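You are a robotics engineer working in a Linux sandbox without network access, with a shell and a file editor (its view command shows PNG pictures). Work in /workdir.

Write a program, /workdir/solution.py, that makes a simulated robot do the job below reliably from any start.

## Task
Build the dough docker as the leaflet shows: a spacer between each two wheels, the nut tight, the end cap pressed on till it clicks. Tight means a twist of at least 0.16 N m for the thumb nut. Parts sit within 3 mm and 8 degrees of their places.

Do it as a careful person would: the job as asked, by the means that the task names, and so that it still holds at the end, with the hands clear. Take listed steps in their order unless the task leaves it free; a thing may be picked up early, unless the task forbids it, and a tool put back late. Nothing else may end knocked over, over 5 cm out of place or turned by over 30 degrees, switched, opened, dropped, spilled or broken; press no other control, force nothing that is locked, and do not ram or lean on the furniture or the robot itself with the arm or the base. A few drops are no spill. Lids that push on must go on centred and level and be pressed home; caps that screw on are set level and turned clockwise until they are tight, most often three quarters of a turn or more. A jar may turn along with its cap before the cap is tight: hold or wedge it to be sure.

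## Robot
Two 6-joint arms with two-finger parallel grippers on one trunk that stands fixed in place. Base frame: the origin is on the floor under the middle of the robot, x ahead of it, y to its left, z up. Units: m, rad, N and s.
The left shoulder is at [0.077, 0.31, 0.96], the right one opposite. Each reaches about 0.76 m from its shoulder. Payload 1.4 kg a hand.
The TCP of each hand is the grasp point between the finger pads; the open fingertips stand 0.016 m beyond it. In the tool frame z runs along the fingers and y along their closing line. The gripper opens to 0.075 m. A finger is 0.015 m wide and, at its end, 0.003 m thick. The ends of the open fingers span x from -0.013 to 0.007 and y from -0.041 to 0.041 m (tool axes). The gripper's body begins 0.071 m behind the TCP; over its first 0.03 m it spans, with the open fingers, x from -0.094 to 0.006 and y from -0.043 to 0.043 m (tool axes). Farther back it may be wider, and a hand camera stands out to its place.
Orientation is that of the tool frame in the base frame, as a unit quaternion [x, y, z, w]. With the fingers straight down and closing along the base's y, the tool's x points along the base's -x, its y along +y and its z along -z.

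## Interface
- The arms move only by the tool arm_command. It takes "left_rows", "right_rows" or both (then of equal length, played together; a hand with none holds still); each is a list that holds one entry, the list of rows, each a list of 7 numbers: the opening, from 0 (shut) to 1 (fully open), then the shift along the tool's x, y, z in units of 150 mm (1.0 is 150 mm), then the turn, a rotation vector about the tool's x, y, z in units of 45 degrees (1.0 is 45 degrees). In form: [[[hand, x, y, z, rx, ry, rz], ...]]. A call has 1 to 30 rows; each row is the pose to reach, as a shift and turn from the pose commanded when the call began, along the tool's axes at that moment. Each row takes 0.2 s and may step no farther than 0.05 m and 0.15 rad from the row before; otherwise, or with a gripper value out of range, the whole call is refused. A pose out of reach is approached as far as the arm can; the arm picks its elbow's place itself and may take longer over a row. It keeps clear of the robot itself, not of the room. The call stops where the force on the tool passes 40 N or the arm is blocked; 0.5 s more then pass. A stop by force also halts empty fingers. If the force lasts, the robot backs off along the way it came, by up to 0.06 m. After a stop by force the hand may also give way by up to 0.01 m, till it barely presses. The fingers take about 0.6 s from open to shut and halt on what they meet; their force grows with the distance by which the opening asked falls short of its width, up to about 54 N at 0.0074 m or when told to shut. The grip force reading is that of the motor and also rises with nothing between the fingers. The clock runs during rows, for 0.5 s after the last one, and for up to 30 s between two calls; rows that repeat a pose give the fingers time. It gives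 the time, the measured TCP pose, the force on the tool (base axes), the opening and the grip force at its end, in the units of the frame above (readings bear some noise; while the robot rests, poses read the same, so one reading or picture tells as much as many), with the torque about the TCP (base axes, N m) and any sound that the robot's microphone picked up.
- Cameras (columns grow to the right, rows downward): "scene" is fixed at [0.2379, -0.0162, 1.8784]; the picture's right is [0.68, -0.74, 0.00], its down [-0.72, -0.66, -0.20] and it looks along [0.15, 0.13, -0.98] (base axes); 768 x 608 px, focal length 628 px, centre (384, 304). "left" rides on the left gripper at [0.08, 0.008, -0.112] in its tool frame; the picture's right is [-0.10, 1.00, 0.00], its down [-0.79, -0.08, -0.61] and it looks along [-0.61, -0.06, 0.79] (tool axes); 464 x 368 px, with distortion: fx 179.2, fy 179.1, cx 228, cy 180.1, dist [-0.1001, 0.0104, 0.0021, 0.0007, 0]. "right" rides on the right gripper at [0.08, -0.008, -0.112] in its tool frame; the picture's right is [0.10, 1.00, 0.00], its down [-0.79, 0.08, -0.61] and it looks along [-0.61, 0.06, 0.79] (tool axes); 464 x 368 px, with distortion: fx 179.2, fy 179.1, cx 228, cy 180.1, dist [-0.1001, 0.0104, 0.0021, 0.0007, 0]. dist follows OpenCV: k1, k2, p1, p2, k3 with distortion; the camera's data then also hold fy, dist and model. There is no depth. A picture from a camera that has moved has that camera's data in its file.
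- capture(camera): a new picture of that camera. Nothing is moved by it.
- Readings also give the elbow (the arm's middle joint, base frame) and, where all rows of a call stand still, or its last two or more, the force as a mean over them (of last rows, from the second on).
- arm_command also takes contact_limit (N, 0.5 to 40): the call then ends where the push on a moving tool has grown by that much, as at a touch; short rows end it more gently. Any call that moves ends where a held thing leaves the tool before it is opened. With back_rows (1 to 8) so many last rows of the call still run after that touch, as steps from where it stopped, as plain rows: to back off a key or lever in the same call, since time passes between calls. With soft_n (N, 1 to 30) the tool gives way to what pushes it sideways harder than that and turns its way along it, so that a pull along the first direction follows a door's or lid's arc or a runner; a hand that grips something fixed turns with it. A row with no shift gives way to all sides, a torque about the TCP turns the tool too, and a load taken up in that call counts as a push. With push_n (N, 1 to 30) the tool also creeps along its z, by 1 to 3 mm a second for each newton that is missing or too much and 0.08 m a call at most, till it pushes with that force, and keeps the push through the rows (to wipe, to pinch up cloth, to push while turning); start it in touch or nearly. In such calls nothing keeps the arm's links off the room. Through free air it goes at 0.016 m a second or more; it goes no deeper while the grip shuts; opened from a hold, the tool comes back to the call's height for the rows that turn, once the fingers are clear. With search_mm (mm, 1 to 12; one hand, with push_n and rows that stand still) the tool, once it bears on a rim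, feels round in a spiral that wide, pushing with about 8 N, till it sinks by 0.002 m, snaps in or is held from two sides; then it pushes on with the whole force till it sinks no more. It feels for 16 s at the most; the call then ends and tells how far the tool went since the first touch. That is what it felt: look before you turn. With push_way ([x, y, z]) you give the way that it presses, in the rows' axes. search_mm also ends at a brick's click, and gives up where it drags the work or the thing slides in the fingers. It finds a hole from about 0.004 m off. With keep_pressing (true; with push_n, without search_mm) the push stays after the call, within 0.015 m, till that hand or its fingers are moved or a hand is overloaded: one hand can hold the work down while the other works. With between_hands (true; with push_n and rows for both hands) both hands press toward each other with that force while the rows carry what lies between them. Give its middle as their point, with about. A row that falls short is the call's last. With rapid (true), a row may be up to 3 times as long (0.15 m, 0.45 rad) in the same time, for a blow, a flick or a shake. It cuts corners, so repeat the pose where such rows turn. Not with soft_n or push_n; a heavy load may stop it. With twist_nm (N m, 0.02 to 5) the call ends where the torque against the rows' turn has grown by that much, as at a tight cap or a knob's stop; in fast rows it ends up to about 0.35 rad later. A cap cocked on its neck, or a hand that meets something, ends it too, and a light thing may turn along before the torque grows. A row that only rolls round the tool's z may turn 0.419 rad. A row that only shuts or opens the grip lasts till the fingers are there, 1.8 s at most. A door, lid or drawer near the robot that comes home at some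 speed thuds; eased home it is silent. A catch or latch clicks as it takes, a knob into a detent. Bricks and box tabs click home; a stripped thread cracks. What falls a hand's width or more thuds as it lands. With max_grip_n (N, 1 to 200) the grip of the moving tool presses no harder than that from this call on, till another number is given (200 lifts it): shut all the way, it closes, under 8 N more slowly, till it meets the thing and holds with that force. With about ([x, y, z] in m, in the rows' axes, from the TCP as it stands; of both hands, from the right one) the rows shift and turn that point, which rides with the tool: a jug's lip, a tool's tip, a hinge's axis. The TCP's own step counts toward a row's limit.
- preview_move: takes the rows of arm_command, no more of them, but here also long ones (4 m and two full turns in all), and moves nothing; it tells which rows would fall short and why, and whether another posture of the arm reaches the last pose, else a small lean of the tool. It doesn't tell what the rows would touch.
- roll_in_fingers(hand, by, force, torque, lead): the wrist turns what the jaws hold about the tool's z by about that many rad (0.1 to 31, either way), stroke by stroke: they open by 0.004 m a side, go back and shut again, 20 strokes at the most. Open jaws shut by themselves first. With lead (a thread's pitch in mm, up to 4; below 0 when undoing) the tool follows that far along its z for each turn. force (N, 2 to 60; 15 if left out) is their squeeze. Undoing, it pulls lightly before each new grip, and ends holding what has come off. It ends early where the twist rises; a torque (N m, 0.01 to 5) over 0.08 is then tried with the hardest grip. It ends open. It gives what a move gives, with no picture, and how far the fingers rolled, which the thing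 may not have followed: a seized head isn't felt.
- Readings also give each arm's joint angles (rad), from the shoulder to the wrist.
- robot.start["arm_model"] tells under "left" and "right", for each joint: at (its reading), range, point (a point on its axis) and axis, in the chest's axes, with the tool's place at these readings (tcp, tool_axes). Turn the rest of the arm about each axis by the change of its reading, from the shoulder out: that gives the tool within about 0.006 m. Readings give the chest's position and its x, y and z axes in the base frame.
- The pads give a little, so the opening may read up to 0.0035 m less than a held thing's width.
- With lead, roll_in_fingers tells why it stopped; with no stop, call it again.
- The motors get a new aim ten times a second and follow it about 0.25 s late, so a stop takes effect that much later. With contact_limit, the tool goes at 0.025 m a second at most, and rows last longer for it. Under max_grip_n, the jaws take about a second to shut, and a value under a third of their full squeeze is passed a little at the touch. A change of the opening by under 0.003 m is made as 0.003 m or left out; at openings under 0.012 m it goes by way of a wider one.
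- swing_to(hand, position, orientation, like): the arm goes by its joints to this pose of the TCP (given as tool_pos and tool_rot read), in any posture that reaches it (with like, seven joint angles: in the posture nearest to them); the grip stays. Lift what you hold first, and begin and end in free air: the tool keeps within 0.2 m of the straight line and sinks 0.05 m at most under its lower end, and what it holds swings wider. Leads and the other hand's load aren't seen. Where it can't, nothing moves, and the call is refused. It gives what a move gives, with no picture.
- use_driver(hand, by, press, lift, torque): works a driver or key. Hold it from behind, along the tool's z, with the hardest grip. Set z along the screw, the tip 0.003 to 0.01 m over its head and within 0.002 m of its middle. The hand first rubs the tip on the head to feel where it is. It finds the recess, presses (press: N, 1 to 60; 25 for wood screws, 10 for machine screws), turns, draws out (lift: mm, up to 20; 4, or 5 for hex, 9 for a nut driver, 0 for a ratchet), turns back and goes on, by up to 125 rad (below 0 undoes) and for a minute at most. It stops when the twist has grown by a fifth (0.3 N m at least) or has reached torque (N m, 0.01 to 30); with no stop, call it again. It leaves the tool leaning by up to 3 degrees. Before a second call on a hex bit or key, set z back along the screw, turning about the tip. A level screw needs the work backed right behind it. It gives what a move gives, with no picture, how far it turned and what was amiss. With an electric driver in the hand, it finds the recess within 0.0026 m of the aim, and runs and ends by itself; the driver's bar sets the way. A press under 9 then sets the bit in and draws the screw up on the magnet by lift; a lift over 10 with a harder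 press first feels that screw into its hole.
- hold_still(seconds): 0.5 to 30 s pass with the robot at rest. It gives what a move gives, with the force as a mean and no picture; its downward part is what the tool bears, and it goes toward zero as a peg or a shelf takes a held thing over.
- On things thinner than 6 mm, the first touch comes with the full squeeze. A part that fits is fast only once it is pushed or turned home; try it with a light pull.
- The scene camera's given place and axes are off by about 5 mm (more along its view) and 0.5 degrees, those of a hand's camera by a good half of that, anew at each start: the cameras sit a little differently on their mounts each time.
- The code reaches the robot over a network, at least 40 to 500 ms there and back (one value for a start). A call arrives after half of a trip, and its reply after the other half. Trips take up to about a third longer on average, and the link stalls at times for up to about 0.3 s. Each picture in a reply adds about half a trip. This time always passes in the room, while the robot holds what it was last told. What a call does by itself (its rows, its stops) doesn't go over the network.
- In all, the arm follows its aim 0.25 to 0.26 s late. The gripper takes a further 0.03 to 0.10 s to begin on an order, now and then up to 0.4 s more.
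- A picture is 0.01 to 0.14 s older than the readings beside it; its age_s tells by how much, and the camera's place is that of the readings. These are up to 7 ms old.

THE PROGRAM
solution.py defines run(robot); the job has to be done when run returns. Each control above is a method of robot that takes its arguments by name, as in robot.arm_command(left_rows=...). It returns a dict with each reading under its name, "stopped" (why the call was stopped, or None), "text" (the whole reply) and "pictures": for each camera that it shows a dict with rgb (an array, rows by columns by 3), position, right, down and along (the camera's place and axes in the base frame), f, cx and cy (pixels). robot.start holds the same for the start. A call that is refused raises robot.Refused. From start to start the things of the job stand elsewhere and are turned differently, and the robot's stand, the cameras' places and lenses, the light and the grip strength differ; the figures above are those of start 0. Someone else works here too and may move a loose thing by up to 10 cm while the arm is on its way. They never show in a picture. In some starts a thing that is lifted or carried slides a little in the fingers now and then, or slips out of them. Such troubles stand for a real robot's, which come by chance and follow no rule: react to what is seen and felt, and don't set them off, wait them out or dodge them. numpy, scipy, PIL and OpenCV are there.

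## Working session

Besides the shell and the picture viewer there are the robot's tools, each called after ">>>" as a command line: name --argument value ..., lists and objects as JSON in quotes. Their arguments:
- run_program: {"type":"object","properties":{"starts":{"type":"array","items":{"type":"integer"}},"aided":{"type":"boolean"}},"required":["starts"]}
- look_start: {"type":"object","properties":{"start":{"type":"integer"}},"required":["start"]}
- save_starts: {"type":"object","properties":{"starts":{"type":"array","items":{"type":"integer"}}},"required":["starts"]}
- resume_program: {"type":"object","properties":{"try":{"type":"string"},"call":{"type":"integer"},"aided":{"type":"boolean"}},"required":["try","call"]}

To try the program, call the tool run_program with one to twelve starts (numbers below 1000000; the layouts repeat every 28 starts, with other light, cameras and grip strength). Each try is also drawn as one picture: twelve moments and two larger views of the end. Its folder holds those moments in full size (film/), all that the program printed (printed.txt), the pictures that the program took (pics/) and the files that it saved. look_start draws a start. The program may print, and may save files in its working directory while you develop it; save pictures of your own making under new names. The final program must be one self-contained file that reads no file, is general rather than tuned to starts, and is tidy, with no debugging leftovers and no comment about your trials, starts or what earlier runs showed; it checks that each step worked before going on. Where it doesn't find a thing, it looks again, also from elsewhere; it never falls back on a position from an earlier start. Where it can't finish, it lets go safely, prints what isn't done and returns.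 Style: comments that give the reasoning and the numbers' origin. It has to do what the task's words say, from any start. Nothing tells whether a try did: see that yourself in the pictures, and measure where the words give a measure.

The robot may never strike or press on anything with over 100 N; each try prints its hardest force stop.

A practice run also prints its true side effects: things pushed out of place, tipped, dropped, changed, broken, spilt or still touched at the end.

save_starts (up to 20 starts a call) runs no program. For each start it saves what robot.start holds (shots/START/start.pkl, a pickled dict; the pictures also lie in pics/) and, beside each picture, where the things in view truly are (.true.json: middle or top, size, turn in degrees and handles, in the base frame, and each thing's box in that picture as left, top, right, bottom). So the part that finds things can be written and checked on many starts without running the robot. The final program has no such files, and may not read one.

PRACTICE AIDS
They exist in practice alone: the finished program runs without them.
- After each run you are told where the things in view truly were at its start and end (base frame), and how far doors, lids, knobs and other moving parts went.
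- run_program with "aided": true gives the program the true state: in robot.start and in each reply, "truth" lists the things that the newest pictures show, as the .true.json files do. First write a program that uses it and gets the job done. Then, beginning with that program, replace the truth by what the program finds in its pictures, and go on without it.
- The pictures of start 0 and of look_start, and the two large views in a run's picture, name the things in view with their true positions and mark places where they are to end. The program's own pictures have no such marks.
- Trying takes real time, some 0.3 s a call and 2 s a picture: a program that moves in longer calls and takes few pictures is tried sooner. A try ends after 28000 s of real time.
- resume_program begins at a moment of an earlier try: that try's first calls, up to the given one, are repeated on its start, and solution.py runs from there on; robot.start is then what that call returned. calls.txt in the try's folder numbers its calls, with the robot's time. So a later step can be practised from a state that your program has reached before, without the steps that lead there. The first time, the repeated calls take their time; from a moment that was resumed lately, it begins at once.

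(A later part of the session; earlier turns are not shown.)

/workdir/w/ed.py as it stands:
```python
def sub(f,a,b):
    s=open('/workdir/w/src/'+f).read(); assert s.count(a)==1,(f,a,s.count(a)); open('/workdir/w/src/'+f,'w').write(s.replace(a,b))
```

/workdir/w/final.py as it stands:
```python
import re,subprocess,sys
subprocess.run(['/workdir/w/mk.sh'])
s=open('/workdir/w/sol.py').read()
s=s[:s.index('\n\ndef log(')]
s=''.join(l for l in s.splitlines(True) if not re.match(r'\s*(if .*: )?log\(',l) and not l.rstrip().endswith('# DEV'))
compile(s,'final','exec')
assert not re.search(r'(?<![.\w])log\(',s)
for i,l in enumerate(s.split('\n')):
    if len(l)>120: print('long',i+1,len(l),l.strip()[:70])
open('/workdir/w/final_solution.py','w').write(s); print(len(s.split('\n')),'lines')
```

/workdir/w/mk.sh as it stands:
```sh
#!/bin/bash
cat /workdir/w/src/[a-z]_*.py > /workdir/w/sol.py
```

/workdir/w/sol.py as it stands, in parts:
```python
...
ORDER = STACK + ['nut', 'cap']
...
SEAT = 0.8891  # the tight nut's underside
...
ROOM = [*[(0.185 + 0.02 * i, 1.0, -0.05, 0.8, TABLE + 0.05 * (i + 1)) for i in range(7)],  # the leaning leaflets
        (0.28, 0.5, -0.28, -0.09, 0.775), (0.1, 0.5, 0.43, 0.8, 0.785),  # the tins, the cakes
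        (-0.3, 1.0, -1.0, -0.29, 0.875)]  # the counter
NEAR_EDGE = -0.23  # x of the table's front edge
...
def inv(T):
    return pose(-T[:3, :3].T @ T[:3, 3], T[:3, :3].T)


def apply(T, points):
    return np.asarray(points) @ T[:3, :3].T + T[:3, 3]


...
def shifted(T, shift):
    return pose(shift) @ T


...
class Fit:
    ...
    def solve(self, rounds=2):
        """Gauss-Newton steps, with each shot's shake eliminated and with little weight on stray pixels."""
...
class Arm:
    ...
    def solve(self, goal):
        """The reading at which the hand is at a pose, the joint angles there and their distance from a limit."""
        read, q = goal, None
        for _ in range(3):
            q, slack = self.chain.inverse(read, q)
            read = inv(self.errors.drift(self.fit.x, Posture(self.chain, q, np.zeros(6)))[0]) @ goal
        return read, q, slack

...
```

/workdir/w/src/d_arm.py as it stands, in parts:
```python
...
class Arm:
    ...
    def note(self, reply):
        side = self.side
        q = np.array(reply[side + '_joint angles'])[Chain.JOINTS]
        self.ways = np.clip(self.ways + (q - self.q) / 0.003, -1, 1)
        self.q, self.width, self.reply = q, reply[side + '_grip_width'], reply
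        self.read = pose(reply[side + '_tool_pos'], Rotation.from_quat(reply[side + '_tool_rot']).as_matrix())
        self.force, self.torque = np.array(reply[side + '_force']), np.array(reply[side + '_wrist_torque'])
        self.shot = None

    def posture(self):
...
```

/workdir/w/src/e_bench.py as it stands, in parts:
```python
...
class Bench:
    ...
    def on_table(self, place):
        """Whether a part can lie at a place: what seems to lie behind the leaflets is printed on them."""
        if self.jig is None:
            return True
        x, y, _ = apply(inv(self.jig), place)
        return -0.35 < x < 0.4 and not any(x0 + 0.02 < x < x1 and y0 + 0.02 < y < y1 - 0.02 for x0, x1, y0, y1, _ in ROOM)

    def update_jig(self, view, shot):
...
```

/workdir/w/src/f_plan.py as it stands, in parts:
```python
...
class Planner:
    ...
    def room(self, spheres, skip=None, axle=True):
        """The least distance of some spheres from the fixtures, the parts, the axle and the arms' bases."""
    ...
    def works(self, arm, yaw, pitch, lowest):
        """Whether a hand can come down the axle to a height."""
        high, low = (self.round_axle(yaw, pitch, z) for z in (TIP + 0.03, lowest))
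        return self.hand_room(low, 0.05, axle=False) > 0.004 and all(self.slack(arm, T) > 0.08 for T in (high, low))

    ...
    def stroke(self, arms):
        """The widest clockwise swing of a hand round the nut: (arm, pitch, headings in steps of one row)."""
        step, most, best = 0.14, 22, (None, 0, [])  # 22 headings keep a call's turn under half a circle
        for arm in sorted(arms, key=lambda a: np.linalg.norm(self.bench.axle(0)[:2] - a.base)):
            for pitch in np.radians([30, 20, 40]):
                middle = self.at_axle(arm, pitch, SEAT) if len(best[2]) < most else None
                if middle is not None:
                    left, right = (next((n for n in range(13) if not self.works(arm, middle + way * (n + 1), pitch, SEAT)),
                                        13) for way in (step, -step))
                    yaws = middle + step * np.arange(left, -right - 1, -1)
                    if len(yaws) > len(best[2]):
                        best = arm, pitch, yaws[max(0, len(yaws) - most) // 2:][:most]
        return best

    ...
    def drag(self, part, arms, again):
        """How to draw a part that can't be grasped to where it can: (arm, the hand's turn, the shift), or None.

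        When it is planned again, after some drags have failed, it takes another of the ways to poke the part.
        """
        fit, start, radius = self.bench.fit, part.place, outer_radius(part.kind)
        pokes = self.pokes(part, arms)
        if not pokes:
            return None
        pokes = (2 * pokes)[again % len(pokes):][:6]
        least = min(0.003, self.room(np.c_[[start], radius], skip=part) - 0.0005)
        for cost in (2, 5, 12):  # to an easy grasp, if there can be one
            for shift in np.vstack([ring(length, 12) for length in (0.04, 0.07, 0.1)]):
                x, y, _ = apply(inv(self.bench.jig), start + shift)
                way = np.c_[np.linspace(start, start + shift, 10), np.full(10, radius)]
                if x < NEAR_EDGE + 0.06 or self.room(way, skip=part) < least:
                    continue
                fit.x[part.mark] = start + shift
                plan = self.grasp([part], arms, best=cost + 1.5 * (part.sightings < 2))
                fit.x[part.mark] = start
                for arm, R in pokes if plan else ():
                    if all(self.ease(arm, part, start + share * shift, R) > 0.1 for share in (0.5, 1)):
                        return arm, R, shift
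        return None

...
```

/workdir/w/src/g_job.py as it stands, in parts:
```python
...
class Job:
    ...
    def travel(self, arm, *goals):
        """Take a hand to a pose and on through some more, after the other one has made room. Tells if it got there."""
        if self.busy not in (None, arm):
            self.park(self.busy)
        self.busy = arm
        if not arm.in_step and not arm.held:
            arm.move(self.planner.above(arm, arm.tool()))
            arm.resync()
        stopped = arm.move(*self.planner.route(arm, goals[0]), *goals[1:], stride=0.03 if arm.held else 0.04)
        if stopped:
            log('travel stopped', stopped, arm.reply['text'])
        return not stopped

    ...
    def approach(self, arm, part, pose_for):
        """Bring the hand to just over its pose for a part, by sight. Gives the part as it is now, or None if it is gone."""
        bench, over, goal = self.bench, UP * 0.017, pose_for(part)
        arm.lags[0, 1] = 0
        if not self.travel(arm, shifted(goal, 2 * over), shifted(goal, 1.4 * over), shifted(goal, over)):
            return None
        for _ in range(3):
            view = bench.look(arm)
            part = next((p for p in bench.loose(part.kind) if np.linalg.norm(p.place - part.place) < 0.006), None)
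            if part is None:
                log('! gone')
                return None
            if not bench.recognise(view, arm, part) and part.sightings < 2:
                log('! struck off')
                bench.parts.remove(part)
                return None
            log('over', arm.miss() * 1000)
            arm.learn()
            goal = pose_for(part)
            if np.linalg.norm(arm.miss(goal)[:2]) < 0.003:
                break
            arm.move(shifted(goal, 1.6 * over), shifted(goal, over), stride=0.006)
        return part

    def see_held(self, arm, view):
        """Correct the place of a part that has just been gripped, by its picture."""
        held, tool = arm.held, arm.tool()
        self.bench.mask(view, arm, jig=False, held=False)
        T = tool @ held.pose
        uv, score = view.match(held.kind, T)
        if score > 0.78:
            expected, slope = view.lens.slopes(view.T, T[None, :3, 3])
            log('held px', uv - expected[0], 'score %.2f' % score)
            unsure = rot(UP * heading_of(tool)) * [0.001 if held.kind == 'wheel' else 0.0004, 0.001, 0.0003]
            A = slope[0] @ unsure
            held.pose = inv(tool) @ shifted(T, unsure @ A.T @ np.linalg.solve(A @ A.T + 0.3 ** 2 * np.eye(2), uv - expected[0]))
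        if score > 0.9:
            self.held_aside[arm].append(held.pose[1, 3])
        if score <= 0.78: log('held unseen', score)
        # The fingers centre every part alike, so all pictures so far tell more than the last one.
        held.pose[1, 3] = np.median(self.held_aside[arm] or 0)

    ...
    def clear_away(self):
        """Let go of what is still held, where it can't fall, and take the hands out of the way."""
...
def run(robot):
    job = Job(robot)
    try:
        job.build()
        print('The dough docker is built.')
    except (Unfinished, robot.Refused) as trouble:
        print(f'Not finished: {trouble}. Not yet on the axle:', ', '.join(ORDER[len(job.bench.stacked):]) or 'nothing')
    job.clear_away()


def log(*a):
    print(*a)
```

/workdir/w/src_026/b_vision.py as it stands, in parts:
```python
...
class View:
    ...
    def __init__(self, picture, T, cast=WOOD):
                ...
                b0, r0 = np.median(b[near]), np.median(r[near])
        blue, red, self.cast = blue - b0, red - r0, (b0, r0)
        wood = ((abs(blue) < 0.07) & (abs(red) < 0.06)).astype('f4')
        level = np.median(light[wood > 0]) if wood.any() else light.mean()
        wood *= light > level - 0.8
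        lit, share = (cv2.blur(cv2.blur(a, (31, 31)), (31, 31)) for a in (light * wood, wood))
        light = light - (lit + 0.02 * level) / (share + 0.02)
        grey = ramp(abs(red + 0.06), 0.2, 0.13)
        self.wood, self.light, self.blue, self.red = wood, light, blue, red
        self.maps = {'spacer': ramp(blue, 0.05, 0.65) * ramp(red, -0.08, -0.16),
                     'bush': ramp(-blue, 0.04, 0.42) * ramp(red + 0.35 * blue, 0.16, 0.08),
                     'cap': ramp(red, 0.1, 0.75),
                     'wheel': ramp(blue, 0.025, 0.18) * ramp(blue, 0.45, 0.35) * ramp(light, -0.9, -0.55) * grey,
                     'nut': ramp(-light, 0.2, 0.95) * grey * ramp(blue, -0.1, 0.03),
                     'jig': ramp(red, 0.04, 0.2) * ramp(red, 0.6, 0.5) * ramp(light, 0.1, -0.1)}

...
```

View /workdir/w/v.jpg

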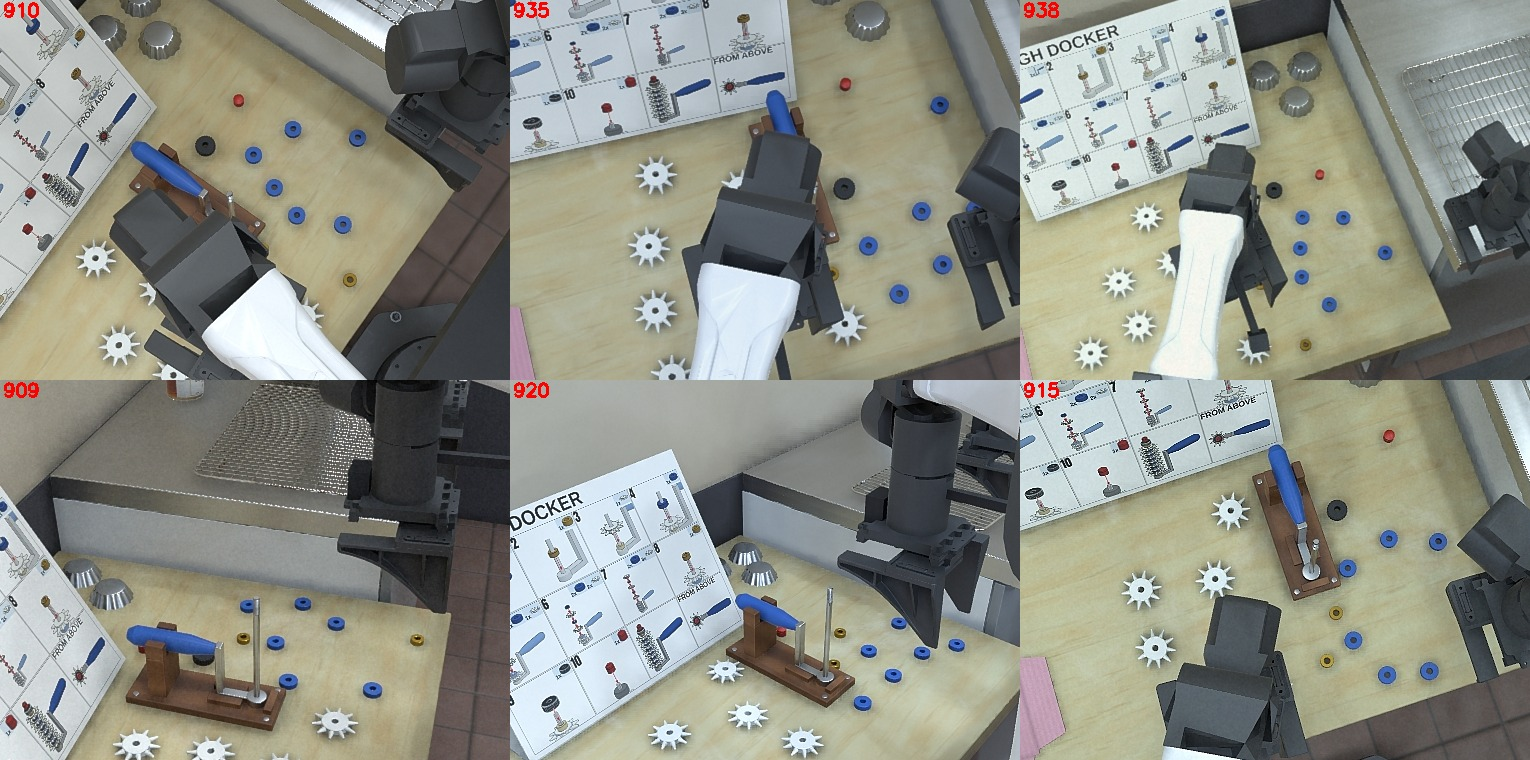

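```bash
cd /workdir/w; cat > e1.py <<'E'
from ed import sub
g='src/g_job.py'
sub(g,"""        if stopped:
            log('travel stopped', stopped, arm.reply['text'])
""","""        if stopped: log('travel stopped', stopped, arm.reply['text'])
""")
sub(g,'''"""Bring the hand to just over its pose for a part, by sight. Gives the part as it is now, or None if it is gone."""''',
 '''"""Bring the hand to just over its pose for a part, by sight. Gives that part anew, or None if it is gone."""''')
sub(g,"""            held.pose = inv(tool) @ shifted(T, unsure @ A.T @ np.linalg.solve(A @ A.T + 0.3 ** 2 * np.eye(2), uv - expected[0]))
""","""            shift = unsure @ A.T @ np.linalg.solve(A @ A.T + 0.3 ** 2 * np.eye(2), uv - expected[0])
            held.pose = inv(tool) @ shifted(T, shift)
""")
sub(g,"""    except (Unfinished, robot.Refused) as trouble:
        print(f'Not finished: {trouble}. Not yet on the axle:', ', '.join(ORDER[len(job.bench.stacked):]) or 'nothing')
    job.clear_away()
""","""    except (Unfinished, robot.Refused) as trouble:
        print(f'Not finished: {trouble}. Not yet on the axle:', ', '.join(ORDER[len(job.bench.stacked):]) or 'nothing')
    try:
        job.clear_away()
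    except robot.Refused as trouble:
        print(f'The hands are not clear of the work: {trouble}')
""")
sub('src/e_bench.py',"""        return -0.35 < x < 0.4 and not any(x0 + 0.02 < x < x1 and y0 + 0.02 < y < y1 - 0.02 for x0, x1, y0, y1, _ in ROOM)
""","""        covered = any(x0 + 0.02 < x < x1 and y0 + 0.02 < y < y1 - 0.02 for x0, x1, y0, y1, _ in ROOM)
        return -0.35 < x < 0.4 and not covered
""")
sub('src/f_plan.py',"""                    left, right = (next((n for n in range(13) if not self.works(arm, middle + way * (n + 1), pitch, SEAT)),
                                        13) for way in (step, -step))
""","""                    left, right = (next((n for n in range(13)
                                         if not self.works(arm, middle + way * (n + 1), pitch, SEAT)), 13)
                                   for way in (step, -step))
""")
E
python3 e1.py; python3 final.py; cat > lint.py <<'E'
import ast,sys,re,collections
src=open('/workdir/w/final_solution.py').read(); t=ast.parse(src)
for f in ast.walk(t):
    if isinstance(f,ast.FunctionDef):
        st={n.id for n in ast.walk(f) if isinstance(n,ast.Name) and isinstance(n.ctx,ast.Store)}|{a.arg for a in f.args.args}
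        ld={n.id for n in ast.walk(f) if isinstance(n,ast.Name) and isinstance(n.ctx,ast.Load)}
        u=st-ld-{'_','self'}
        if u: print('unused',f.name,u)
words=collections.Counter(re.findall(r'[A-Za-z_]\w*',src))
for n in ast.walk(t):
    if isinstance(n,(ast.FunctionDef,ast.ClassDef)) and words[n.name]<2: print('never called',n.name)
for n in t.body:
    if isinstance(n,ast.Assign):
        for x in n.targets:
            if isinstance(x,ast.Name) and words[x.id]<2: print('const unused',x.id)
sa={n.attr for n in ast.walk(t) if isinstance(n,ast.Attribute) and isinstance(n.ctx,ast.Store)}
la={n.attr for n in ast.walk(t) if isinstance(n,ast.Attribute) and isinstance(n.ctx,ast.Load)}
print('attrs never read',sa-la)
E
python3 lint.py
```

```text
Traceback (most recent call last):
  File "/workdir/w/e1.py", line 3, in <module>
    sub(g,"""        if stopped:
    ~~~^^^^^^^^^^^^^^^^^^^^^^^^^
  File "/workdir/w/ed.py", line 2, in sub
    s=open('/workdir/w/src/'+f).read(); assert s.count(a)==1,(f,a,s.count(a)); open('/workdir/w/src/'+f,'w').write(s.replace(a,b))
      ~~~~^^^^^^^^^^^^^^^^^^^^^
FileNotFoundError: [Errno 2] No such file or directory: '/workdir/w/src/src/g_job.py'
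Traceback (most recent call last):
  File "/workdir/w/final.py", line 6, in <module>
    compile(s,'final','exec')
    ~~~~~~~^^^^^^^^^^^^^^^^^^
  File "final", line 1353
    return not stopped
    ^^^^^^
IndentationError: expected an indented block after 'if' statement on line 1352
Traceback (most recent call last):
  File "/workdir/w/lint.py", line 2, in <module>
    src=open('/workdir/w/final_solution.py').read(); t=ast.parse(src)
        ~~~~^^^^^^^^^^^^^^^^^^^^^^^^^^^^^^^^
FileNotFoundError: [Errno 2] No such file or directory: '/workdir/w/final_solution.py'
```

```bash
cd /workdir/w; sed -i "s#'src/#'#g" e1.py; python3 e1.py; python3 final.py; python3 lint.py
```

```text
1782 lines
unused drag {'y'}
attrs never read {'blue', 'torque'}
```

```bash
cd /workdir/w; cat > e2.py <<'E'
from ed import sub
sub('f_plan.py',"""                x, y, _ = apply(inv(self.bench.jig), start + shift)
                way = np.c_[np.linspace(start, start + shift, 10), np.full(10, radius)]
                if x < NEAR_EDGE + 0.06 or self.room(way, skip=part) < least:
""","""                way = np.c_[np.linspace(start, start + shift, 10), np.full(10, radius)]
                if apply(inv(self.bench.jig), start + shift)[0] < NEAR_EDGE + 0.06 or self.room(way, skip=part) < least:
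""")
sub('b_vision.py',"self.wood, self.light, self.blue, self.red = wood, light, blue, red","self.wood, self.light, self.red = wood, light, red")
sub('d_arm.py',"""        self.force, self.torque = np.array(reply[side + '_force']), np.array(reply[side + '_wrist_torque'])
        self.shot = None
""","""        self.torque = np.array(reply[side + '_wrist_torque'])  # DEV
        self.force, self.shot = np.array(reply[side + '_force']), None
""")
E
python3 e2.py; python3 final.py; python3 lint.py; grep -n "\.blue" src/*.py; cp -r src src_027
```

```text
1780 lines
attrs never read set()
```

>>> run_program --starts '[47,48,49,50,51,52,53,54,55,58]'

```text
start 47: the program ran to its end; ended at 891 s after 457 calls; force stops 0; side effects: none; picture: runs/029_start47/film.png
truly, at the start (base frame, m): brass bush middle [0.393, 0.017, 0.744], turned -118.0 degrees; pin wheel middle [0.645, 0.08, 0.744], turned -98.0 degrees; blue spacer middle [0.508, -0.191, 0.744], turned -136.0 degrees; pin wheel middle [0.573, 0.237, 0.744], turned -26.0 degrees; blue spacer middle [0.534, -0.125, 0.744], turned -28.0 degrees; pin wheel middle [0.555, 0.132, 0.744], turned -31.0 degrees; blue spacer middle [0.348, -0.056, 0.744], turned -21.0 degrees; pin wheel middle [0.486, 0.242, 0.744], turned -5.0 degrees; blue spacer middle [0.41, -0.028, 0.744], turned 27.0 degrees; pin wheel middle [0.469, 0.115, 0.744], turned 9.0 degrees; blue spacer middle [0.511, -0.054, 0.744], turned 66.0 degrees; pin wheel middle [0.384, 0.226, 0.744], turned 37.0 degrees; blue spacer middle [0.335, -0.115, 0.744], turned 19.0 degrees; pin wheel middle [0.375, 0.102, 0.744], turned 61.0 degrees; brass bush middle [0.454, -0.017, 0.744], turned 171.0 degrees; thumb nut middle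 [0.598, -0.067, 0.746], turned 1.0 degrees
truly, at the end (base frame, m): pin wheel middle [0.525, 0.0, 0.875], turned -105.0 degrees; blue spacer middle [0.525, 0.0, 0.833], turned -107.0 degrees; pin wheel middle [0.525, 0.0, 0.858], turned -71.0 degrees; blue spacer middle [0.525, 0.0, 0.85], turned -16.0 degrees; pin wheel middle [0.525, 0.0, 0.841], turned -26.0 degrees; blue spacer middle [0.525, 0.0, 0.8], turned -29.0 degrees; pin wheel middle [0.525, 0.0, 0.774], turned -34.0 degrees; blue spacer middle [0.525, 0.0, 0.816], turned 23.0 degrees; pin wheel middle [0.525, 0.0, 0.808], turned 4.0 degrees; blue spacer middle [0.525, 0.0, 0.867], turned 23.0 degrees; pin wheel middle [0.525, 0.0, 0.791], turned 16.0 degrees; pin wheel middle [0.525, 0.0, 0.825], turned 73.0 degrees; thumb nut middle [0.525, 0.0, 0.895], turned -1.0 degrees; red end cap middle [0.525, 0.0, 0.911], turned 55.0 degrees; pink box right lid wing middle [0.376, 0.511, 0.741], turned to 0.0 degrees (shut 90.0, open 0.0); pink box lid middle [0.468, 0.514, 0.741], turned to 0.0 degrees (shut 90.0, open 0.0)
truly, parts that move: pink box right lid wing turns from 90 (shut) to 0 (open) degrees: 0 at the start, 0 to 0 on the way, 0 at the end; pink box lid turns from 90 (shut) to 0 (open) degrees: 0 at the start, 0 to 0 on the way, 0 at the end

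start 48: the program ran to its end; ended at 725 s after 395 calls; force stops 0; side effects: none; picture: runs/029_start48/film.png
truly, at the start (base frame, m): brass bush middle [0.387, -0.058, 0.744], turned 26.0 degrees; pin wheel middle [0.599, 0.126, 0.744], turned -56.0 degrees; blue spacer middle [0.535, -0.182, 0.744], turned -57.0 degrees; pin wheel middle [0.5, 0.134, 0.744], turned -46.0 degrees; blue spacer middle [0.447, -0.142, 0.744], turned -19.0 degrees; pin wheel middle [0.564, 0.028, 0.744], turned -10.0 degrees; blue spacer middle [0.473, -0.212, 0.744], turned -27.0 degrees; pin wheel middle [0.472, 0.227, 0.744], turned 16.0 degrees; blue spacer middle [0.391, -0.184, 0.744], turned 39.0 degrees; pin wheel middle [0.471, 0.043, 0.744], turned 28.0 degrees; blue spacer middle [0.369, -0.265, 0.744], turned 91.0 degrees; pin wheel middle [0.347, 0.153, 0.744], turned 45.0 degrees; blue spacer middle [0.33, -0.158, 0.744], turned 87.0 degrees; pin wheel middle [0.341, 0.033, 0.744], turned 85.0 degrees; brass bush middle [0.461, -0.266, 0.744], turned 2.0 degrees; thumb nut middle [0.582, -0.113, 0.746], turned -25.0 degrees
truly, at the end (base frame, m): pin wheel middle [0.472, -0.051, 0.842], turned -78.0 degrees; blue spacer middle [0.472, -0.051, 0.867], turned -38.0 degrees; pin wheel middle [0.472, -0.051, 0.825], turned -78.0 degrees; blue spacer middle [0.472, -0.051, 0.833], turned -15.0 degrees; pin wheel middle [0.473, -0.051, 0.875], turned -5.0 degrees; blue spacer middle [0.473, -0.051, 0.85], turned -6.0 degrees; pin wheel middle [0.473, -0.051, 0.808], turned -3.0 degrees; pin wheel middle [0.472, -0.051, 0.858], turned 30.0 degrees; pin wheel middle [0.472, -0.052, 0.774], turned 24.0 degrees; pin wheel middle [0.473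, -0.051, 0.791], turned 67.0 degrees; thumb nut middle [0.473, -0.052, 0.895], turned -62.0 degrees; red end cap middle [0.473, -0.052, 0.911], turned 38.0 degrees; pink box lid middle [0.418, 0.464, 0.741], turned to 0.0 degrees (shut 90.0, open 0.0); cooling rack middle [0.54, -0.58, 0.879], turned -90.0 degrees; pink box lid flap middle [0.418, 0.367, 0.741], turned to 0.0 degrees (shut 90.0, open 0.0); pink box left lid wing middle [0.51, 0.461, 0.741], turned to 0.0 degrees (shut 90.0, open 0.0)
truly, parts that move: pink box lid turns from 90 (shut) to 0 (open) degrees: 0 at the start, 0 to 0 on the way, 0 at the end; pink box lid flap turns from 90 (shut) to 0 (open) degrees: 0 at the start, 0 to 0 on the way, 0 at the end; pink box left lid wing turns from 90 (shut) to 0 (open) degrees: 0 at the start, 0 to 0 on the way, 0 at the end

start 49: the program ran to its end; ended at 892 s after 413 calls; force stops 0; side effects: none; picture: runs/029_start49/film.png
truly, at the start (base frame, m): brass bush middle [0.326, -0.252, 0.744], turned 97.0 degrees; pin wheel middle [0.605, 0.085, 0.744], turned -64.0 degrees; blue spacer middle [0.522, -0.209, 0.744], turned -170.0 degrees; pin wheel middle [0.584, 0.186, 0.744], turned -47.0 degrees; blue spacer middle [0.484, -0.137, 0.744], turned -47.0 degrees; pin wheel middle [0.515, 0.091, 0.744], turned -19.0 degrees; blue spacer middle [0.412, -0.228, 0.744], turned -27.0 degrees; pin wheel middle [0.448, 0.26, 0.744], turned 7.0 degrees; blue spacer middle [0.432, -0.046, 0.744], turned -4.0 degrees; pin wheel middle [0.423, 0.159, 0.744], turned 28.0 degrees; blue spacer middle [0.415, -0.116, 0.744], turned -2.0 degrees; pin wheel middle [0.327, 0.204, 0.744], turned 60.0 degrees; blue spacer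 middle [0.357, -0.102, 0.744], turned 91.0 degrees; pin wheel middle [0.315, -0.004, 0.744], turned 52.0 degrees; brass bush middle [0.547, -0.158, 0.744], turned -11.0 degrees; thumb nut middle [0.546, -0.069, 0.746], turned 1.0 degrees
truly, at the end (base frame, m): brass bush middle [0.473, -0.001, 0.884], turned 150.0 degrees; pin wheel middle [0.473, -0.001, 0.875], turned -76.0 degrees; blue spacer middle [0.473, -0.001, 0.85], turned -147.0 degrees; pin wheel middle [0.473, -0.001, 0.858], turned -75.0 degrees; blue spacer middle [0.473, -0.001, 0.833], turned -33.0 degrees; pin wheel middle [0.473, -0.001, 0.842], turned -36.0 degrees; blue spacer middle [0.473, -0.001, 0.816], turned 11.0 degrees; pin wheel middle [0.473, -0.001, 0.808], turned -37.0 degrees; blue spacer middle [0.473, -0.001, 0.867], turned -21.0 degrees; pin wheel middle [0.473, -0.001, 0.825], turned -7.0 degrees; blue spacer middle [0.473, -0.001, 0.783], turned 11.0 degrees; pin wheel middle [0.473, -0.001, 0.774], turned 36.0 degrees; blue spacer middle [0.473, -0.001, 0.8], turned 84.0 degrees; pin wheel middle [0.473, -0.001, 0.791], turned 30.0 degrees; thumb nut middle [0.473, -0.001, 0.895], turned 12.0 degrees; red end cap middle [0.473, -0.001, 0.911], turned -147.0 degrees

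start 50: the program ran to its end; ended at 892 s after 420 calls; force stops 0; side effects: none; picture: runs/029_start50/film.png
truly, at the start (base frame, m): brass bush middle [0.421, -0.013, 0.744], turned -151.0 degrees; pin wheel middle [0.641, 0.105, 0.744], turned -50.0 degrees; blue spacer middle [0.498, -0.195, 0.744], turned -79.0 degrees; pin wheel middle [0.57, 0.235, 0.744], turned -52.0 degrees; blue spacer middle [0.503, -0.133, 0.744], turned -4.0 degrees; pin wheel middle [0.55, 0.095, 0.744], turned 84.0 degrees; blue spacer middle [0.515, -0.241, 0.744], turned 8.0 degrees; pin wheel middle [0.477, 0.216, 0.744], turned 16.0 degrees; blue spacer middle [0.573, -0.191, 0.744], turned 45.0 degrees; pin wheel middle [0.465, 0.119, 0.744], turned 20.0 degrees; blue spacer middle [0.411, -0.219, 0.744], turned 35.0 degrees; pin wheel middle [0.372, 0.203, 0.744], turned 35.0 degrees; blue spacer middle [0.504, -0.052, 0.744], turned 146.0 degrees; pin wheel middle [0.367, 0.063, 0.744], turned 78.0 degrees; brass bush middle [0.575, -0.238, 0.744], turned -174.0 degrees; thumb nut middle [0.58, -0.097, 0.746], turned -30.0 degrees
truly, at the end (base frame, m): pin wheel middle [0.521, -0.001, 0.875], turned -67.0 degrees; pin wheel middle [0.521, -0.002, 0.858], turned -66.0 degrees; pin wheel middle [0.52, -0.002, 0.842], turned 76.0 degrees; pin wheel middle [0.52, -0.001, 0.791], turned 8.0 degrees; pin wheel middle [0.52, -0.002, 0.825], turned 0.0 degrees; pin wheel middle [0.521, -0.001, 0.808], turned 15.0 degrees; blue spacer middle [0.521, -0.001, 0.867], turned 95.0 degrees; pin wheel middle [0.521, -0.001, 0.774], turned 74.0 degrees; brass bush middle [0.521, -0.001, 0.884], turned -113.0 degrees; thumb nut middle [0.52, -0.002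, 0.895], turned -18.0 degrees; red end cap middle [0.52, -0.002, 0.911], turned -6.0 degrees; pink box right lid wing middle [0.376, 0.511, 0.741], turned to 0.0 degrees (shut 90.0, open 0.0); pink box lid middle [0.468, 0.514, 0.741], turned to 0.0 degrees (shut 90.0, open 0.0); cooling rack middle [0.59, -0.53, 0.879], turned -90.0 degrees; pink box lid flap middle [0.468, 0.417, 0.741], turned to 0.0 degrees (shut 90.0, open 0.0); pink box back wall middle [0.468, 0.616, 0.741], turned to -0.0 degrees (shut 90.0, open 0.0)
truly, parts that move: pink box right lid wing turns from 90 (shut) to 0 (open) degrees: 0 at the start, 0 to 0 on the way, 0 at the end; pink box lid turns from 90 (shut) to 0 (open) degrees: 0 at the start, 0 to 0 on the way, 0 at the end; pink box lid flap turns from 90 (shut) to 0 (open) degrees: 0 at the start, 0 to 0 on the way, 0 at the end; pink box back wall turns from 90 (shut) to 0 (open) degrees: -0 at the start, -0 to -0 on the way, -0 at the end

start 51: the program ran to its end; ended at 920 s after 427 calls; force stops 0; side effects: none; picture: runs/029_start51/film.png
truly, at the start (base frame, m): brass bush middle [0.706, -0.204, 0.744], turned 97.0 degrees; pin wheel middle [0.643, 0.18, 0.744], turned -54.0 degrees; blue spacer middle [0.545, -0.177, 0.744], turned -69.0 degrees; pin wheel middle [0.55, 0.184, 0.744], turned -46.0 degrees; blue spacer middle [0.579, -0.12, 0.744], turned -15.0 degrees; pin wheel middle [0.612, 0.082, 0.744], turned -6.0 degrees; blue spacer middle [0.542, -0.239, 0.744], turned 4.0 degrees; pin wheel middle [0.465, 0.209, 0.744], turned -2.0 degrees; blue spacer middle [0.415, -0.017, 0.744], turned 40.0 degrees; pin wheel middle [0.527, 0.069, 0.744], turned 10.0 degrees; blue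 spacer middle [0.409, -0.141, 0.744], turned 49.0 degrees; pin wheel middle [0.375, 0.2, 0.744], turned 48.0 degrees; blue spacer middle [0.356, -0.023, 0.744], turned 104.0 degrees; pin wheel middle [0.378, 0.055, 0.744], turned 84.0 degrees; brass bush middle [0.446, -0.215, 0.744], turned -141.0 degrees; thumb nut middle [0.584, -0.067, 0.746], turned 4.0 degrees
truly, at the end (base frame, m): brass bush middle [0.52, 0.0, 0.884], turned 124.0 degrees; pin wheel middle [0.52, -0.001, 0.842], turned -68.0 degrees; pin wheel middle [0.52, -0.001, 0.825], turned -69.0 degrees; blue spacer middle [0.52, -0.001, 0.85], turned 4.0 degrees; pin wheel middle [0.52, -0.001, 0.858], turned 4.0 degrees; blue spacer middle [0.52, -0.001, 0.867], turned 67.0 degrees; pin wheel middle [0.52, -0.001, 0.791], turned -28.0 degrees; pin wheel middle [0.52, -0.001, 0.875], turned 40.0 degrees; pin wheel middle [0.52, -0.001, 0.774], turned 42.0 degrees; pin wheel middle [0.52, -0.001, 0.808], turned 60.0 degrees; thumb nut middle [0.52, 0.0, 0.895], turned 1.0 degrees; red end cap middle [0.52, 0.0, 0.911], turned 27.0 degrees; cooling rack middle [0.59, -0.53, 0.879], turned -90.0 degrees; doughnut middle [0.652, 0.454, 0.753], turned -86.0 degrees

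start 52: the program ran to its end; ended at 863 s after 399 calls; force stops 0; side effects: none; picture: runs/029_start52/film.png
truly, at the start (base frame, m): brass bush middle [0.488, -0.049, 0.744], turned 58.0 degrees; pin wheel middle [0.604, 0.068, 0.744], turned -57.0 degrees; blue spacer middle [0.471, -0.21, 0.744], turned -52.0 degrees; pin wheel middle [0.567, 0.218, 0.744], turned -65.0 degrees; blue spacer middle [0.406, -0.004, 0.744], turned -62.0 degrees; pin wheel middle [0.512, 0.121, 0.744], turned -10.0 degrees; blue spacer middle [0.401, -0.163, 0.744], turned -53.0 degrees; pin wheel middle [0.455, 0.238, 0.744], turned -10.0 degrees; blue spacer middle [0.406, -0.086, 0.744], turned 35.0 degrees; pin wheel middle [0.423, 0.114, 0.744], turned 26.0 degrees; blue spacer middle [0.467, -0.113, 0.744], turned 9.0 degrees; pin wheel middle [0.346, 0.265, 0.744], turned 44.0 degrees; blue spacer middle [0.37, -0.216, 0.744], turned 82.0 degrees; pin wheel middle [0.32, 0.125, 0.744], turned 74.0 degrees; brass bush middle [0.529, -0.124, 0.744], turned -37.0 degrees; thumb nut middle [0.666, -0.093, 0.746], turned 10.0 degrees
truly, at the end (base frame, m): brass bush middle [0.475, 0.0, 0.884], turned 4.0 degrees; pin wheel middle [0.475, 0.0, 0.875], turned -38.0 degrees; blue spacer middle [0.475, 0.0, 0.833], turned -30.0 degrees; pin wheel middle [0.475, -0.001, 0.858], turned -111.0 degrees; blue spacer middle [0.474, 0.0, 0.867], turned -43.0 degrees; pin wheel middle [0.474, 0.0, 0.825], turned -38.0 degrees; blue spacer middle [0.475, 0.0, 0.8], turned -37.0 degrees; pin wheel middle [0.474, -0.001, 0.791], turned -41.0 degrees; blue spacer middle [0.475, 0.0, 0.816], turned 38.0 degrees; pin wheel middle [0.474, -0.001, 0.842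], turned -1.0 degrees; blue spacer middle [0.474, 0.0, 0.85], turned 23.0 degrees; pin wheel middle [0.475, 0.0, 0.808], turned -10.0 degrees; pin wheel middle [0.474, -0.001, 0.774], turned 66.0 degrees; thumb nut middle [0.474, 0.0, 0.895], turned 17.0 degrees; red end cap middle [0.475, 0.0, 0.911], turned -62.0 degrees; cooling rack middle [0.54, -0.53, 0.879], turned -90.0 degrees

start 53: the program ran to its end; ended at 781 s after 393 calls; force stops 0; side effects: none; picture: runs/029_start53/film.png
truly, at the start (base frame, m): brass bush middle [0.527, -0.056, 0.744], turned -114.0 degrees; pin wheel middle [0.598, 0.144, 0.744], turned -85.0 degrees; blue spacer middle [0.507, -0.152, 0.744], turned -72.0 degrees; pin wheel middle [0.513, 0.214, 0.744], turned -49.0 degrees; blue spacer middle [0.5, -0.102, 0.744], turned -54.0 degrees; pin wheel middle [0.514, 0.113, 0.744], turned -14.0 degrees; blue spacer middle [0.436, -0.222, 0.744], turned 13.0 degrees; pin wheel middle [0.421, 0.214, 0.744], turned -5.0 degrees; blue spacer middle [0.424, -0.149, 0.744], turned -3.0 degrees; pin wheel middle [0.419, 0.11, 0.744], turned 0.0 degrees; blue spacer middle [0.305, -0.165, 0.744], turned -3.0 degrees; pin wheel middle [0.415, 0.303, 0.744], turned 39.0 degrees; blue spacer middle [0.306, -0.109, 0.744], turned 30.0 degrees; pin wheel middle [0.4, 0.013, 0.744], turned 85.0 degrees; brass bush middle [0.317, 0.0, 0.744], turned 149.0 degrees; thumb nut middle [0.601, -0.084, 0.746], turned -30.0 degrees
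truly, at the end (base frame, m): pin wheel middle [0.473, -0.001, 0.858], turned -113.0 degrees; blue spacer middle [0.473, -0.001, 0.833], turned -53.0 degrees; pin wheel middle [0.473, 0.0, 0.825], turned -73.0 degrees; blue spacer middle [0.473, 0.0, 0.85], turned -40.0 degrees; pin wheel middle [0.473, 0.0, 0.842], turned -36.0 degrees; pin wheel middle [0.473, 0.0, 0.791], turned -48.0 degrees; blue spacer middle [0.473, -0.001, 0.867], turned -11.0 degrees; pin wheel middle [0.473, 0.0, 0.808], turned -3.0 degrees; pin wheel middle [0.473, -0.001, 0.774], turned -5.0 degrees; pin wheel middle [0.473, -0.001, 0.875], turned 72.0 degrees; thumb nut middle [0.473, -0.001, 0.895], turned -14.0 degrees; red end cap middle [0.473, -0.001, 0.911], turned -17.0 degrees; pink box right lid wing middle [0.326, 0.511, 0.741], turned to 0.0 degrees (shut 90.0, open 0.0); cooling rack middle [0.54, -0.53, 0.879], turned -90.0 degrees; pink box lid middle [0.418, 0.514, 0.741], turned to 0.0 degrees (shut 90.0, open 0.0); pink box lid flap middle [0.418, 0.417, 0.741], turned to 0.0 degrees (shut 90.0, open 0.0)
truly, parts that move: pink box right lid wing turns from 90 (shut) to 0 (open) degrees: 0 at the start, 0 to 0 on the way, 0 at the end; pink box lid turns from 90 (shut) to 0 (open) degrees: 0 at the start, 0 to 0 on the way, 0 at the end; pink box lid flap turns from 90 (shut) to 0 (open) degrees: 0 at the start, 0 to 0 on the way, 0 at the end

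start 54: the program ran to its end; ended at 788 s after 413 calls; force stops 0; side effects: none; picture: runs/029_start54/film.png
truly, at the start (base frame, m): brass bush middle [0.636, -0.092, 0.744], turned -177.0 degrees; pin wheel middle [0.596, 0.115, 0.744], turned -86.0 degrees; blue spacer middle [0.53, -0.109, 0.744], turned -51.0 degrees; pin wheel middle [0.535, 0.221, 0.744], turned -37.0 degrees; blue spacer middle [0.371, -0.007, 0.744], turned -29.0 degrees; pin wheel middle [0.495, 0.12, 0.744], turned -8.0 degrees; blue spacer middle [0.456, -0.159, 0.744], turned -45.0 degrees; pin wheel middle [0.424, 0.212, 0.744], turned -16.0 degrees; blue spacer middle [0.522, -0.193, 0.744], turned 122.0 degrees; pin wheel middle [0.415, 0.119, 0.744], turned 20.0 degrees; blue spacer middle [0.448, -0.084, 0.744], turned 42.0 degrees; pin wheel middle [0.325, 0.21, 0.744], turned 36.0 degrees; blue spacer middle [0.331, -0.143, 0.744], turned 45.0 degrees; pin wheel middle [0.31, 0.093, 0.744], turned 65.0 degrees; brass bush middle [0.341, -0.204, 0.744], turned 46.0 degrees; thumb nut middle [0.582, -0.108, 0.746], turned 8.0 degrees
truly, at the end (base frame, m): pin wheel middle [0.475, 0.0, 0.875], turned -108.0 degrees; blue spacer middle [0.474, 0.0, 0.867], turned -27.0 degrees; pin wheel middle [0.475, 0.0, 0.825], turned -70.0 degrees; pin wheel middle [0.475, 0.0, 0.858], turned -36.0 degrees; pin wheel middle [0.475, 0.0, 0.791], turned -37.0 degrees; blue spacer middle [0.474, 0.0, 0.85], turned 144.0 degrees; pin wheel middle [0.474, 0.0, 0.842], turned -1.0 degrees; pin wheel middle [0.475, 0.0, 0.808], turned 34.0 degrees; pin wheel middle [0.475, -0.001, 0.774], turned 60.0 degrees; brass bush middle [0.474, 0.0, 0.884], turned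 58.0 degrees; thumb nut middle [0.475, 0.0, 0.895], turned 23.0 degrees; red end cap middle [0.475, 0.0, 0.911], turned -56.0 degrees; cooling rack middle [0.54, -0.53, 0.879], turned -90.0 degrees; pink box right lid wing middle [0.326, 0.511, 0.741], turned to 0.0 degrees (shut 90.0, open 0.0); pink box lid middle [0.418, 0.514, 0.741], turned to 0.0 degrees (shut 90.0, open 0.0); pink box lid flap middle [0.418, 0.417, 0.741], turned to 0.0 degrees (shut 90.0, open 0.0)
truly, parts that move: pink box right lid wing turns from 90 (shut) to 0 (open) degrees: 0 at the start, 0 to 0 on the way, 0 at the end; pink box lid turns from 90 (shut) to 0 (open) degrees: 0 at the start, 0 to 0 on the way, 0 at the end; pink box lid flap turns from 90 (shut) to 0 (open) degrees: 0 at the start, 0 to 0 on the way, 0 at the end

start 55: the program ran to its end; ended at 759 s after 388 calls; force stops 0; side effects: none; picture: runs/029_start55/film.png
truly, at the start (base frame, m): brass bush middle [0.334, -0.256, 0.744], turned -56.0 degrees; pin wheel middle [0.591, 0.078, 0.744], turned -97.0 degrees; blue spacer middle [0.574, -0.163, 0.744], turned -59.0 degrees; pin wheel middle [0.521, 0.183, 0.744], turned -48.0 degrees; blue spacer middle [0.504, -0.174, 0.744], turned -165.0 degrees; pin wheel middle [0.505, 0.05, 0.744], turned -25.0 degrees; blue spacer middle [0.466, -0.248, 0.744], turned 12.0 degrees; pin wheel middle [0.432, 0.224, 0.744], turned 0.0 degrees; blue spacer middle [0.457, -0.167, 0.744], turned 7.0 degrees; pin wheel middle [0.415, 0.069, 0.744], turned 20.0 degrees; blue spacer middle [0.337, -0.207, 0.744], turned 52.0 degrees; pin wheel middle [0.332, 0.164, 0.744], turned 21.0 degrees; blue spacer middle [0.37, -0.144, 0.744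], turned 43.0 degrees; pin wheel middle [0.357, -0.059, 0.744], turned -139.0 degrees; brass bush middle [0.416, -0.27, 0.744], turned -81.0 degrees; thumb nut middle [0.465, -0.108, 0.746], turned -7.0 degrees
truly, at the end (base frame, m): brass bush middle [0.474, -0.05, 0.884], turned -35.0 degrees; pin wheel middle [0.474, -0.05, 0.858], turned -117.0 degrees; blue spacer middle [0.474, -0.05, 0.867], turned -45.0 degrees; pin wheel middle [0.474, -0.05, 0.808], turned -86.0 degrees; pin wheel middle [0.474, -0.05, 0.825], turned -41.0 degrees; pin wheel middle [0.474, -0.05, 0.875], turned -40.0 degrees; pin wheel middle [0.474, -0.05, 0.842], turned -5.0 degrees; pin wheel middle [0.474, -0.05, 0.774], turned -26.0 degrees; pin wheel middle [0.474, -0.05, 0.791], turned -146.0 degrees; thumb nut middle [0.474, -0.05, 0.895], turned -47.0 degrees; red end cap middle [0.474, -0.05, 0.911], turned 44.0 degrees; pink box right lid wing middle [0.326, 0.461, 0.741], turned to 0.0 degrees (shut 90.0, open 0.0); cooling rack middle [0.54, -0.58, 0.879], turned -90.0 degrees; pink box lid middle [0.418, 0.464, 0.741], turned to 0.0 degrees (shut 90.0, open 0.0); pink box lid flap middle [0.418, 0.367, 0.741], turned to 0.0 degrees (shut 90.0, open 0.0); pink box left lid wing middle [0.51, 0.461, 0.741], turned to 0.0 degrees (shut 90.0, open 0.0)
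truly, parts that move: pink box right lid wing turns from 90 (shut) to 0 (open) degrees: 0 at the start, 0 to 0 on the way, 0 at the end; pink box lid turns from 90 (shut) to 0 (open) degrees: 0 at the start, 0 to 0 on the way, 0 at the end; pink box lid flap turns from 90 (shut) to 0 (open) degrees: 0 at the start, 0 to 0 on the way, 0 at the end; pink box left lid wing turns from 90 (shut) to 0 (open) degrees: 0 at the start, 0 to 0 on the way, 0 at the end

start 58: the program ran to its end; ended at 770 s after 403 calls; force stops 0; side effects: none; picture: runs/029_start58/film.png
truly, at the start (base frame, m): brass bush middle [0.614, -0.178, 0.744], turned 80.0 degrees; pin wheel middle [0.603, 0.126, 0.744], turned -76.0 degrees; blue spacer middle [0.559, -0.002, 0.744], turned -94.0 degrees; pin wheel middle [0.536, 0.253, 0.744], turned -51.0 degrees; blue spacer middle [0.538, -0.13, 0.744], turned -12.0 degrees; pin wheel middle [0.51, 0.148, 0.744], turned -26.0 degrees; blue spacer middle [0.455, -0.143, 0.744], turned -46.0 degrees; pin wheel middle [0.441, 0.318, 0.744], turned 4.0 degrees; blue spacer middle [0.391, -0.02, 0.744], turned -17.0 degrees; pin wheel middle [0.411, 0.122, 0.744], turned 8.0 degrees; blue spacer middle [0.322, -0.111, 0.744], turned 36.0 degrees; pin wheel middle [0.327, 0.255, 0.744], turned 28.0 degrees; blue spacer middle [0.309, 0.036, 0.744], turned 19.0 degrees; pin wheel middle [0.314, 0.131, 0.744], turned 58.0 degrees; brass bush middle [0.54, -0.054, 0.744], turned 37.0 degrees; thumb nut middle [0.655, -0.049, 0.746], turned -32.0 degrees
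truly, at the end (base frame, m): brass bush middle [0.473, 0.048, 0.884], turned 123.0 degrees; pin wheel middle [0.473, 0.048, 0.875], turned -66.0 degrees; blue spacer middle [0.473, 0.048, 0.867], turned -142.0 degrees; pin wheel middle [0.473, 0.048, 0.858], turned -68.0 degrees; pin wheel middle [0.473, 0.048, 0.825], turned -28.0 degrees; pin wheel middle [0.472, 0.048, 0.774], turned -27.0 degrees; pin wheel middle [0.473, 0.048, 0.791], turned 4.0 degrees; pin wheel middle [0.473, 0.048, 0.842], turned 7.0 degrees; pin wheel middle [0.472, 0.048, 0.808], turned 67.0 degrees; thumb nut middle [0.473, 0.048, 0.895], turned -13.0 degrees; red end cap middle [0.473, 0.048, 0.911], turned 8.0 degrees; cooling rack middle [0.54, -0.48, 0.879], turned -90.0 degrees
truly, parts that move: pink box lid flap turns from 90 (shut) to 0 (open) degrees: 0 at the start, 0 to 0 on the way, 0 at the end; pink box lid turns from 90 (shut) to 0 (open) degrees: 0 at the start, 0 to 0 on the way, 0 at the end; pink box right lid wing turns from 90 (shut) to 0 (open) degrees: 0 at the start, 0 to 0 on the way, 0 at the end
```

```bash
cd /workdir/w; python3 brief.py 029 | cut -c1-260; cat brief.py
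```

```text
== 029_start47 pecks 21121131111111111
    wheel l p35 | ! gone
    nut r p40 | r 2160 49! 7!
    cap r p40 | SNAP6.9
== 029_start48 pecks 11111111111111111
    wheel l p35 | ! let go thud
    nut r p40 | r 2163 142! 5!
    cap r p35 | SNAP9.
== 029_start49 pecks 11111111111211121
    spacer r p35 | ! gone
    spacer r p35 | ! let go thud
    nut r p40 | r 2162 101! 13!
    cap r p35 | SNAP10.1
== 029_start50 pecks 11111111111111111
    wheel l p35 | ! let go thud
    spacer r p35 | ! let go thud
    nut r p35 | r 2152 84! 5!
    cap r p35 | ! verdicts [None] | ! verdicts [None, None] | ! verdicts [None, None, None] | SNAP10.1
== 029_start51 pecks 11111111111111111
    nut r p40 | l 2160 49! 5!
    cap r p40 | SNAP6.8
== 029_start52 pecks 11111111111111111
    wheel l p35 | ! let go thud
    nut r p44 | r 2183 128! 15!
    cap r p47 | SNAP9.6
== 029_start53 pecks 11111111111211111
    spacer r p35 | ! gone
    nut r p35 | r 2177 122! 7!
    cap r p52 | SNAP6.6
== 029_start54 pecks 11211111111112111
    ===== 029_start54 v | parts [1, 7, 6, 1, 1]
    wheel l p35 | ! gone
    nut r p35 | r 2165 138! 11!
    cap r p47 | SNAP8.2
== 029_start55 pecks 11111111111111111
    wheel l p35 | ! gone
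    nut r p47 | r 2160 137! 7!
    cap r p35 | SNAP11.
== 029_start58 pecks 12111111111111122
    wheel l p30 | ! gone
    nut r p44 | l 2156 135! 11!
    cap r p47 | SNAP8.
import sys,re,os,subprocess,numpy as np
runs=sorted(r for r in os.listdir('/workdir/runs') if r.startswith(sys.argv[1]))
for run in runs:
    t=subprocess.run(['python','/workdir/w/cond.py',run],capture_output=True,text=True).stdout
    lines=t.split('\n'); pk=[l.count('[')-len(re.findall(r'<[^>]*\[',l)) for l in lines[1:] if ' g(' in l]
    print('==',run,'pecks',''.join('%x'%min(max(p,0),15) for p in pk))
    for l in lines:
        ev=[e for e in re.findall(r'<([^>]*)>',l) if not re.match(r'! direct match (0\.[89]|1\.)|parts \[2, 7, 6, 1, 1\]|BUILT 17|seen \[True, True\]',e)]
        if l.startswith('nut') and 'stroke' in l: ev=[e for e in ev if not e.startswith('stroke')]+[re.search(r'stroke (\w)',l).group(1)+' '+str(sum(int(x) for x in re.findall(r' (\d+)!?(?= )',l.split('stroke')[1].split('>')[1])))+' '+' '.join(re.findall(r'\d+!',l))]
        if l.startswith('cap') and 'SNAP' in l: ev.append(re.search(r'SNAP\S*',l).group(0))
        if ev: print('   ',' '.join(l.split()[:3]),'|',' | '.join(e[:70] for e in ev))
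```

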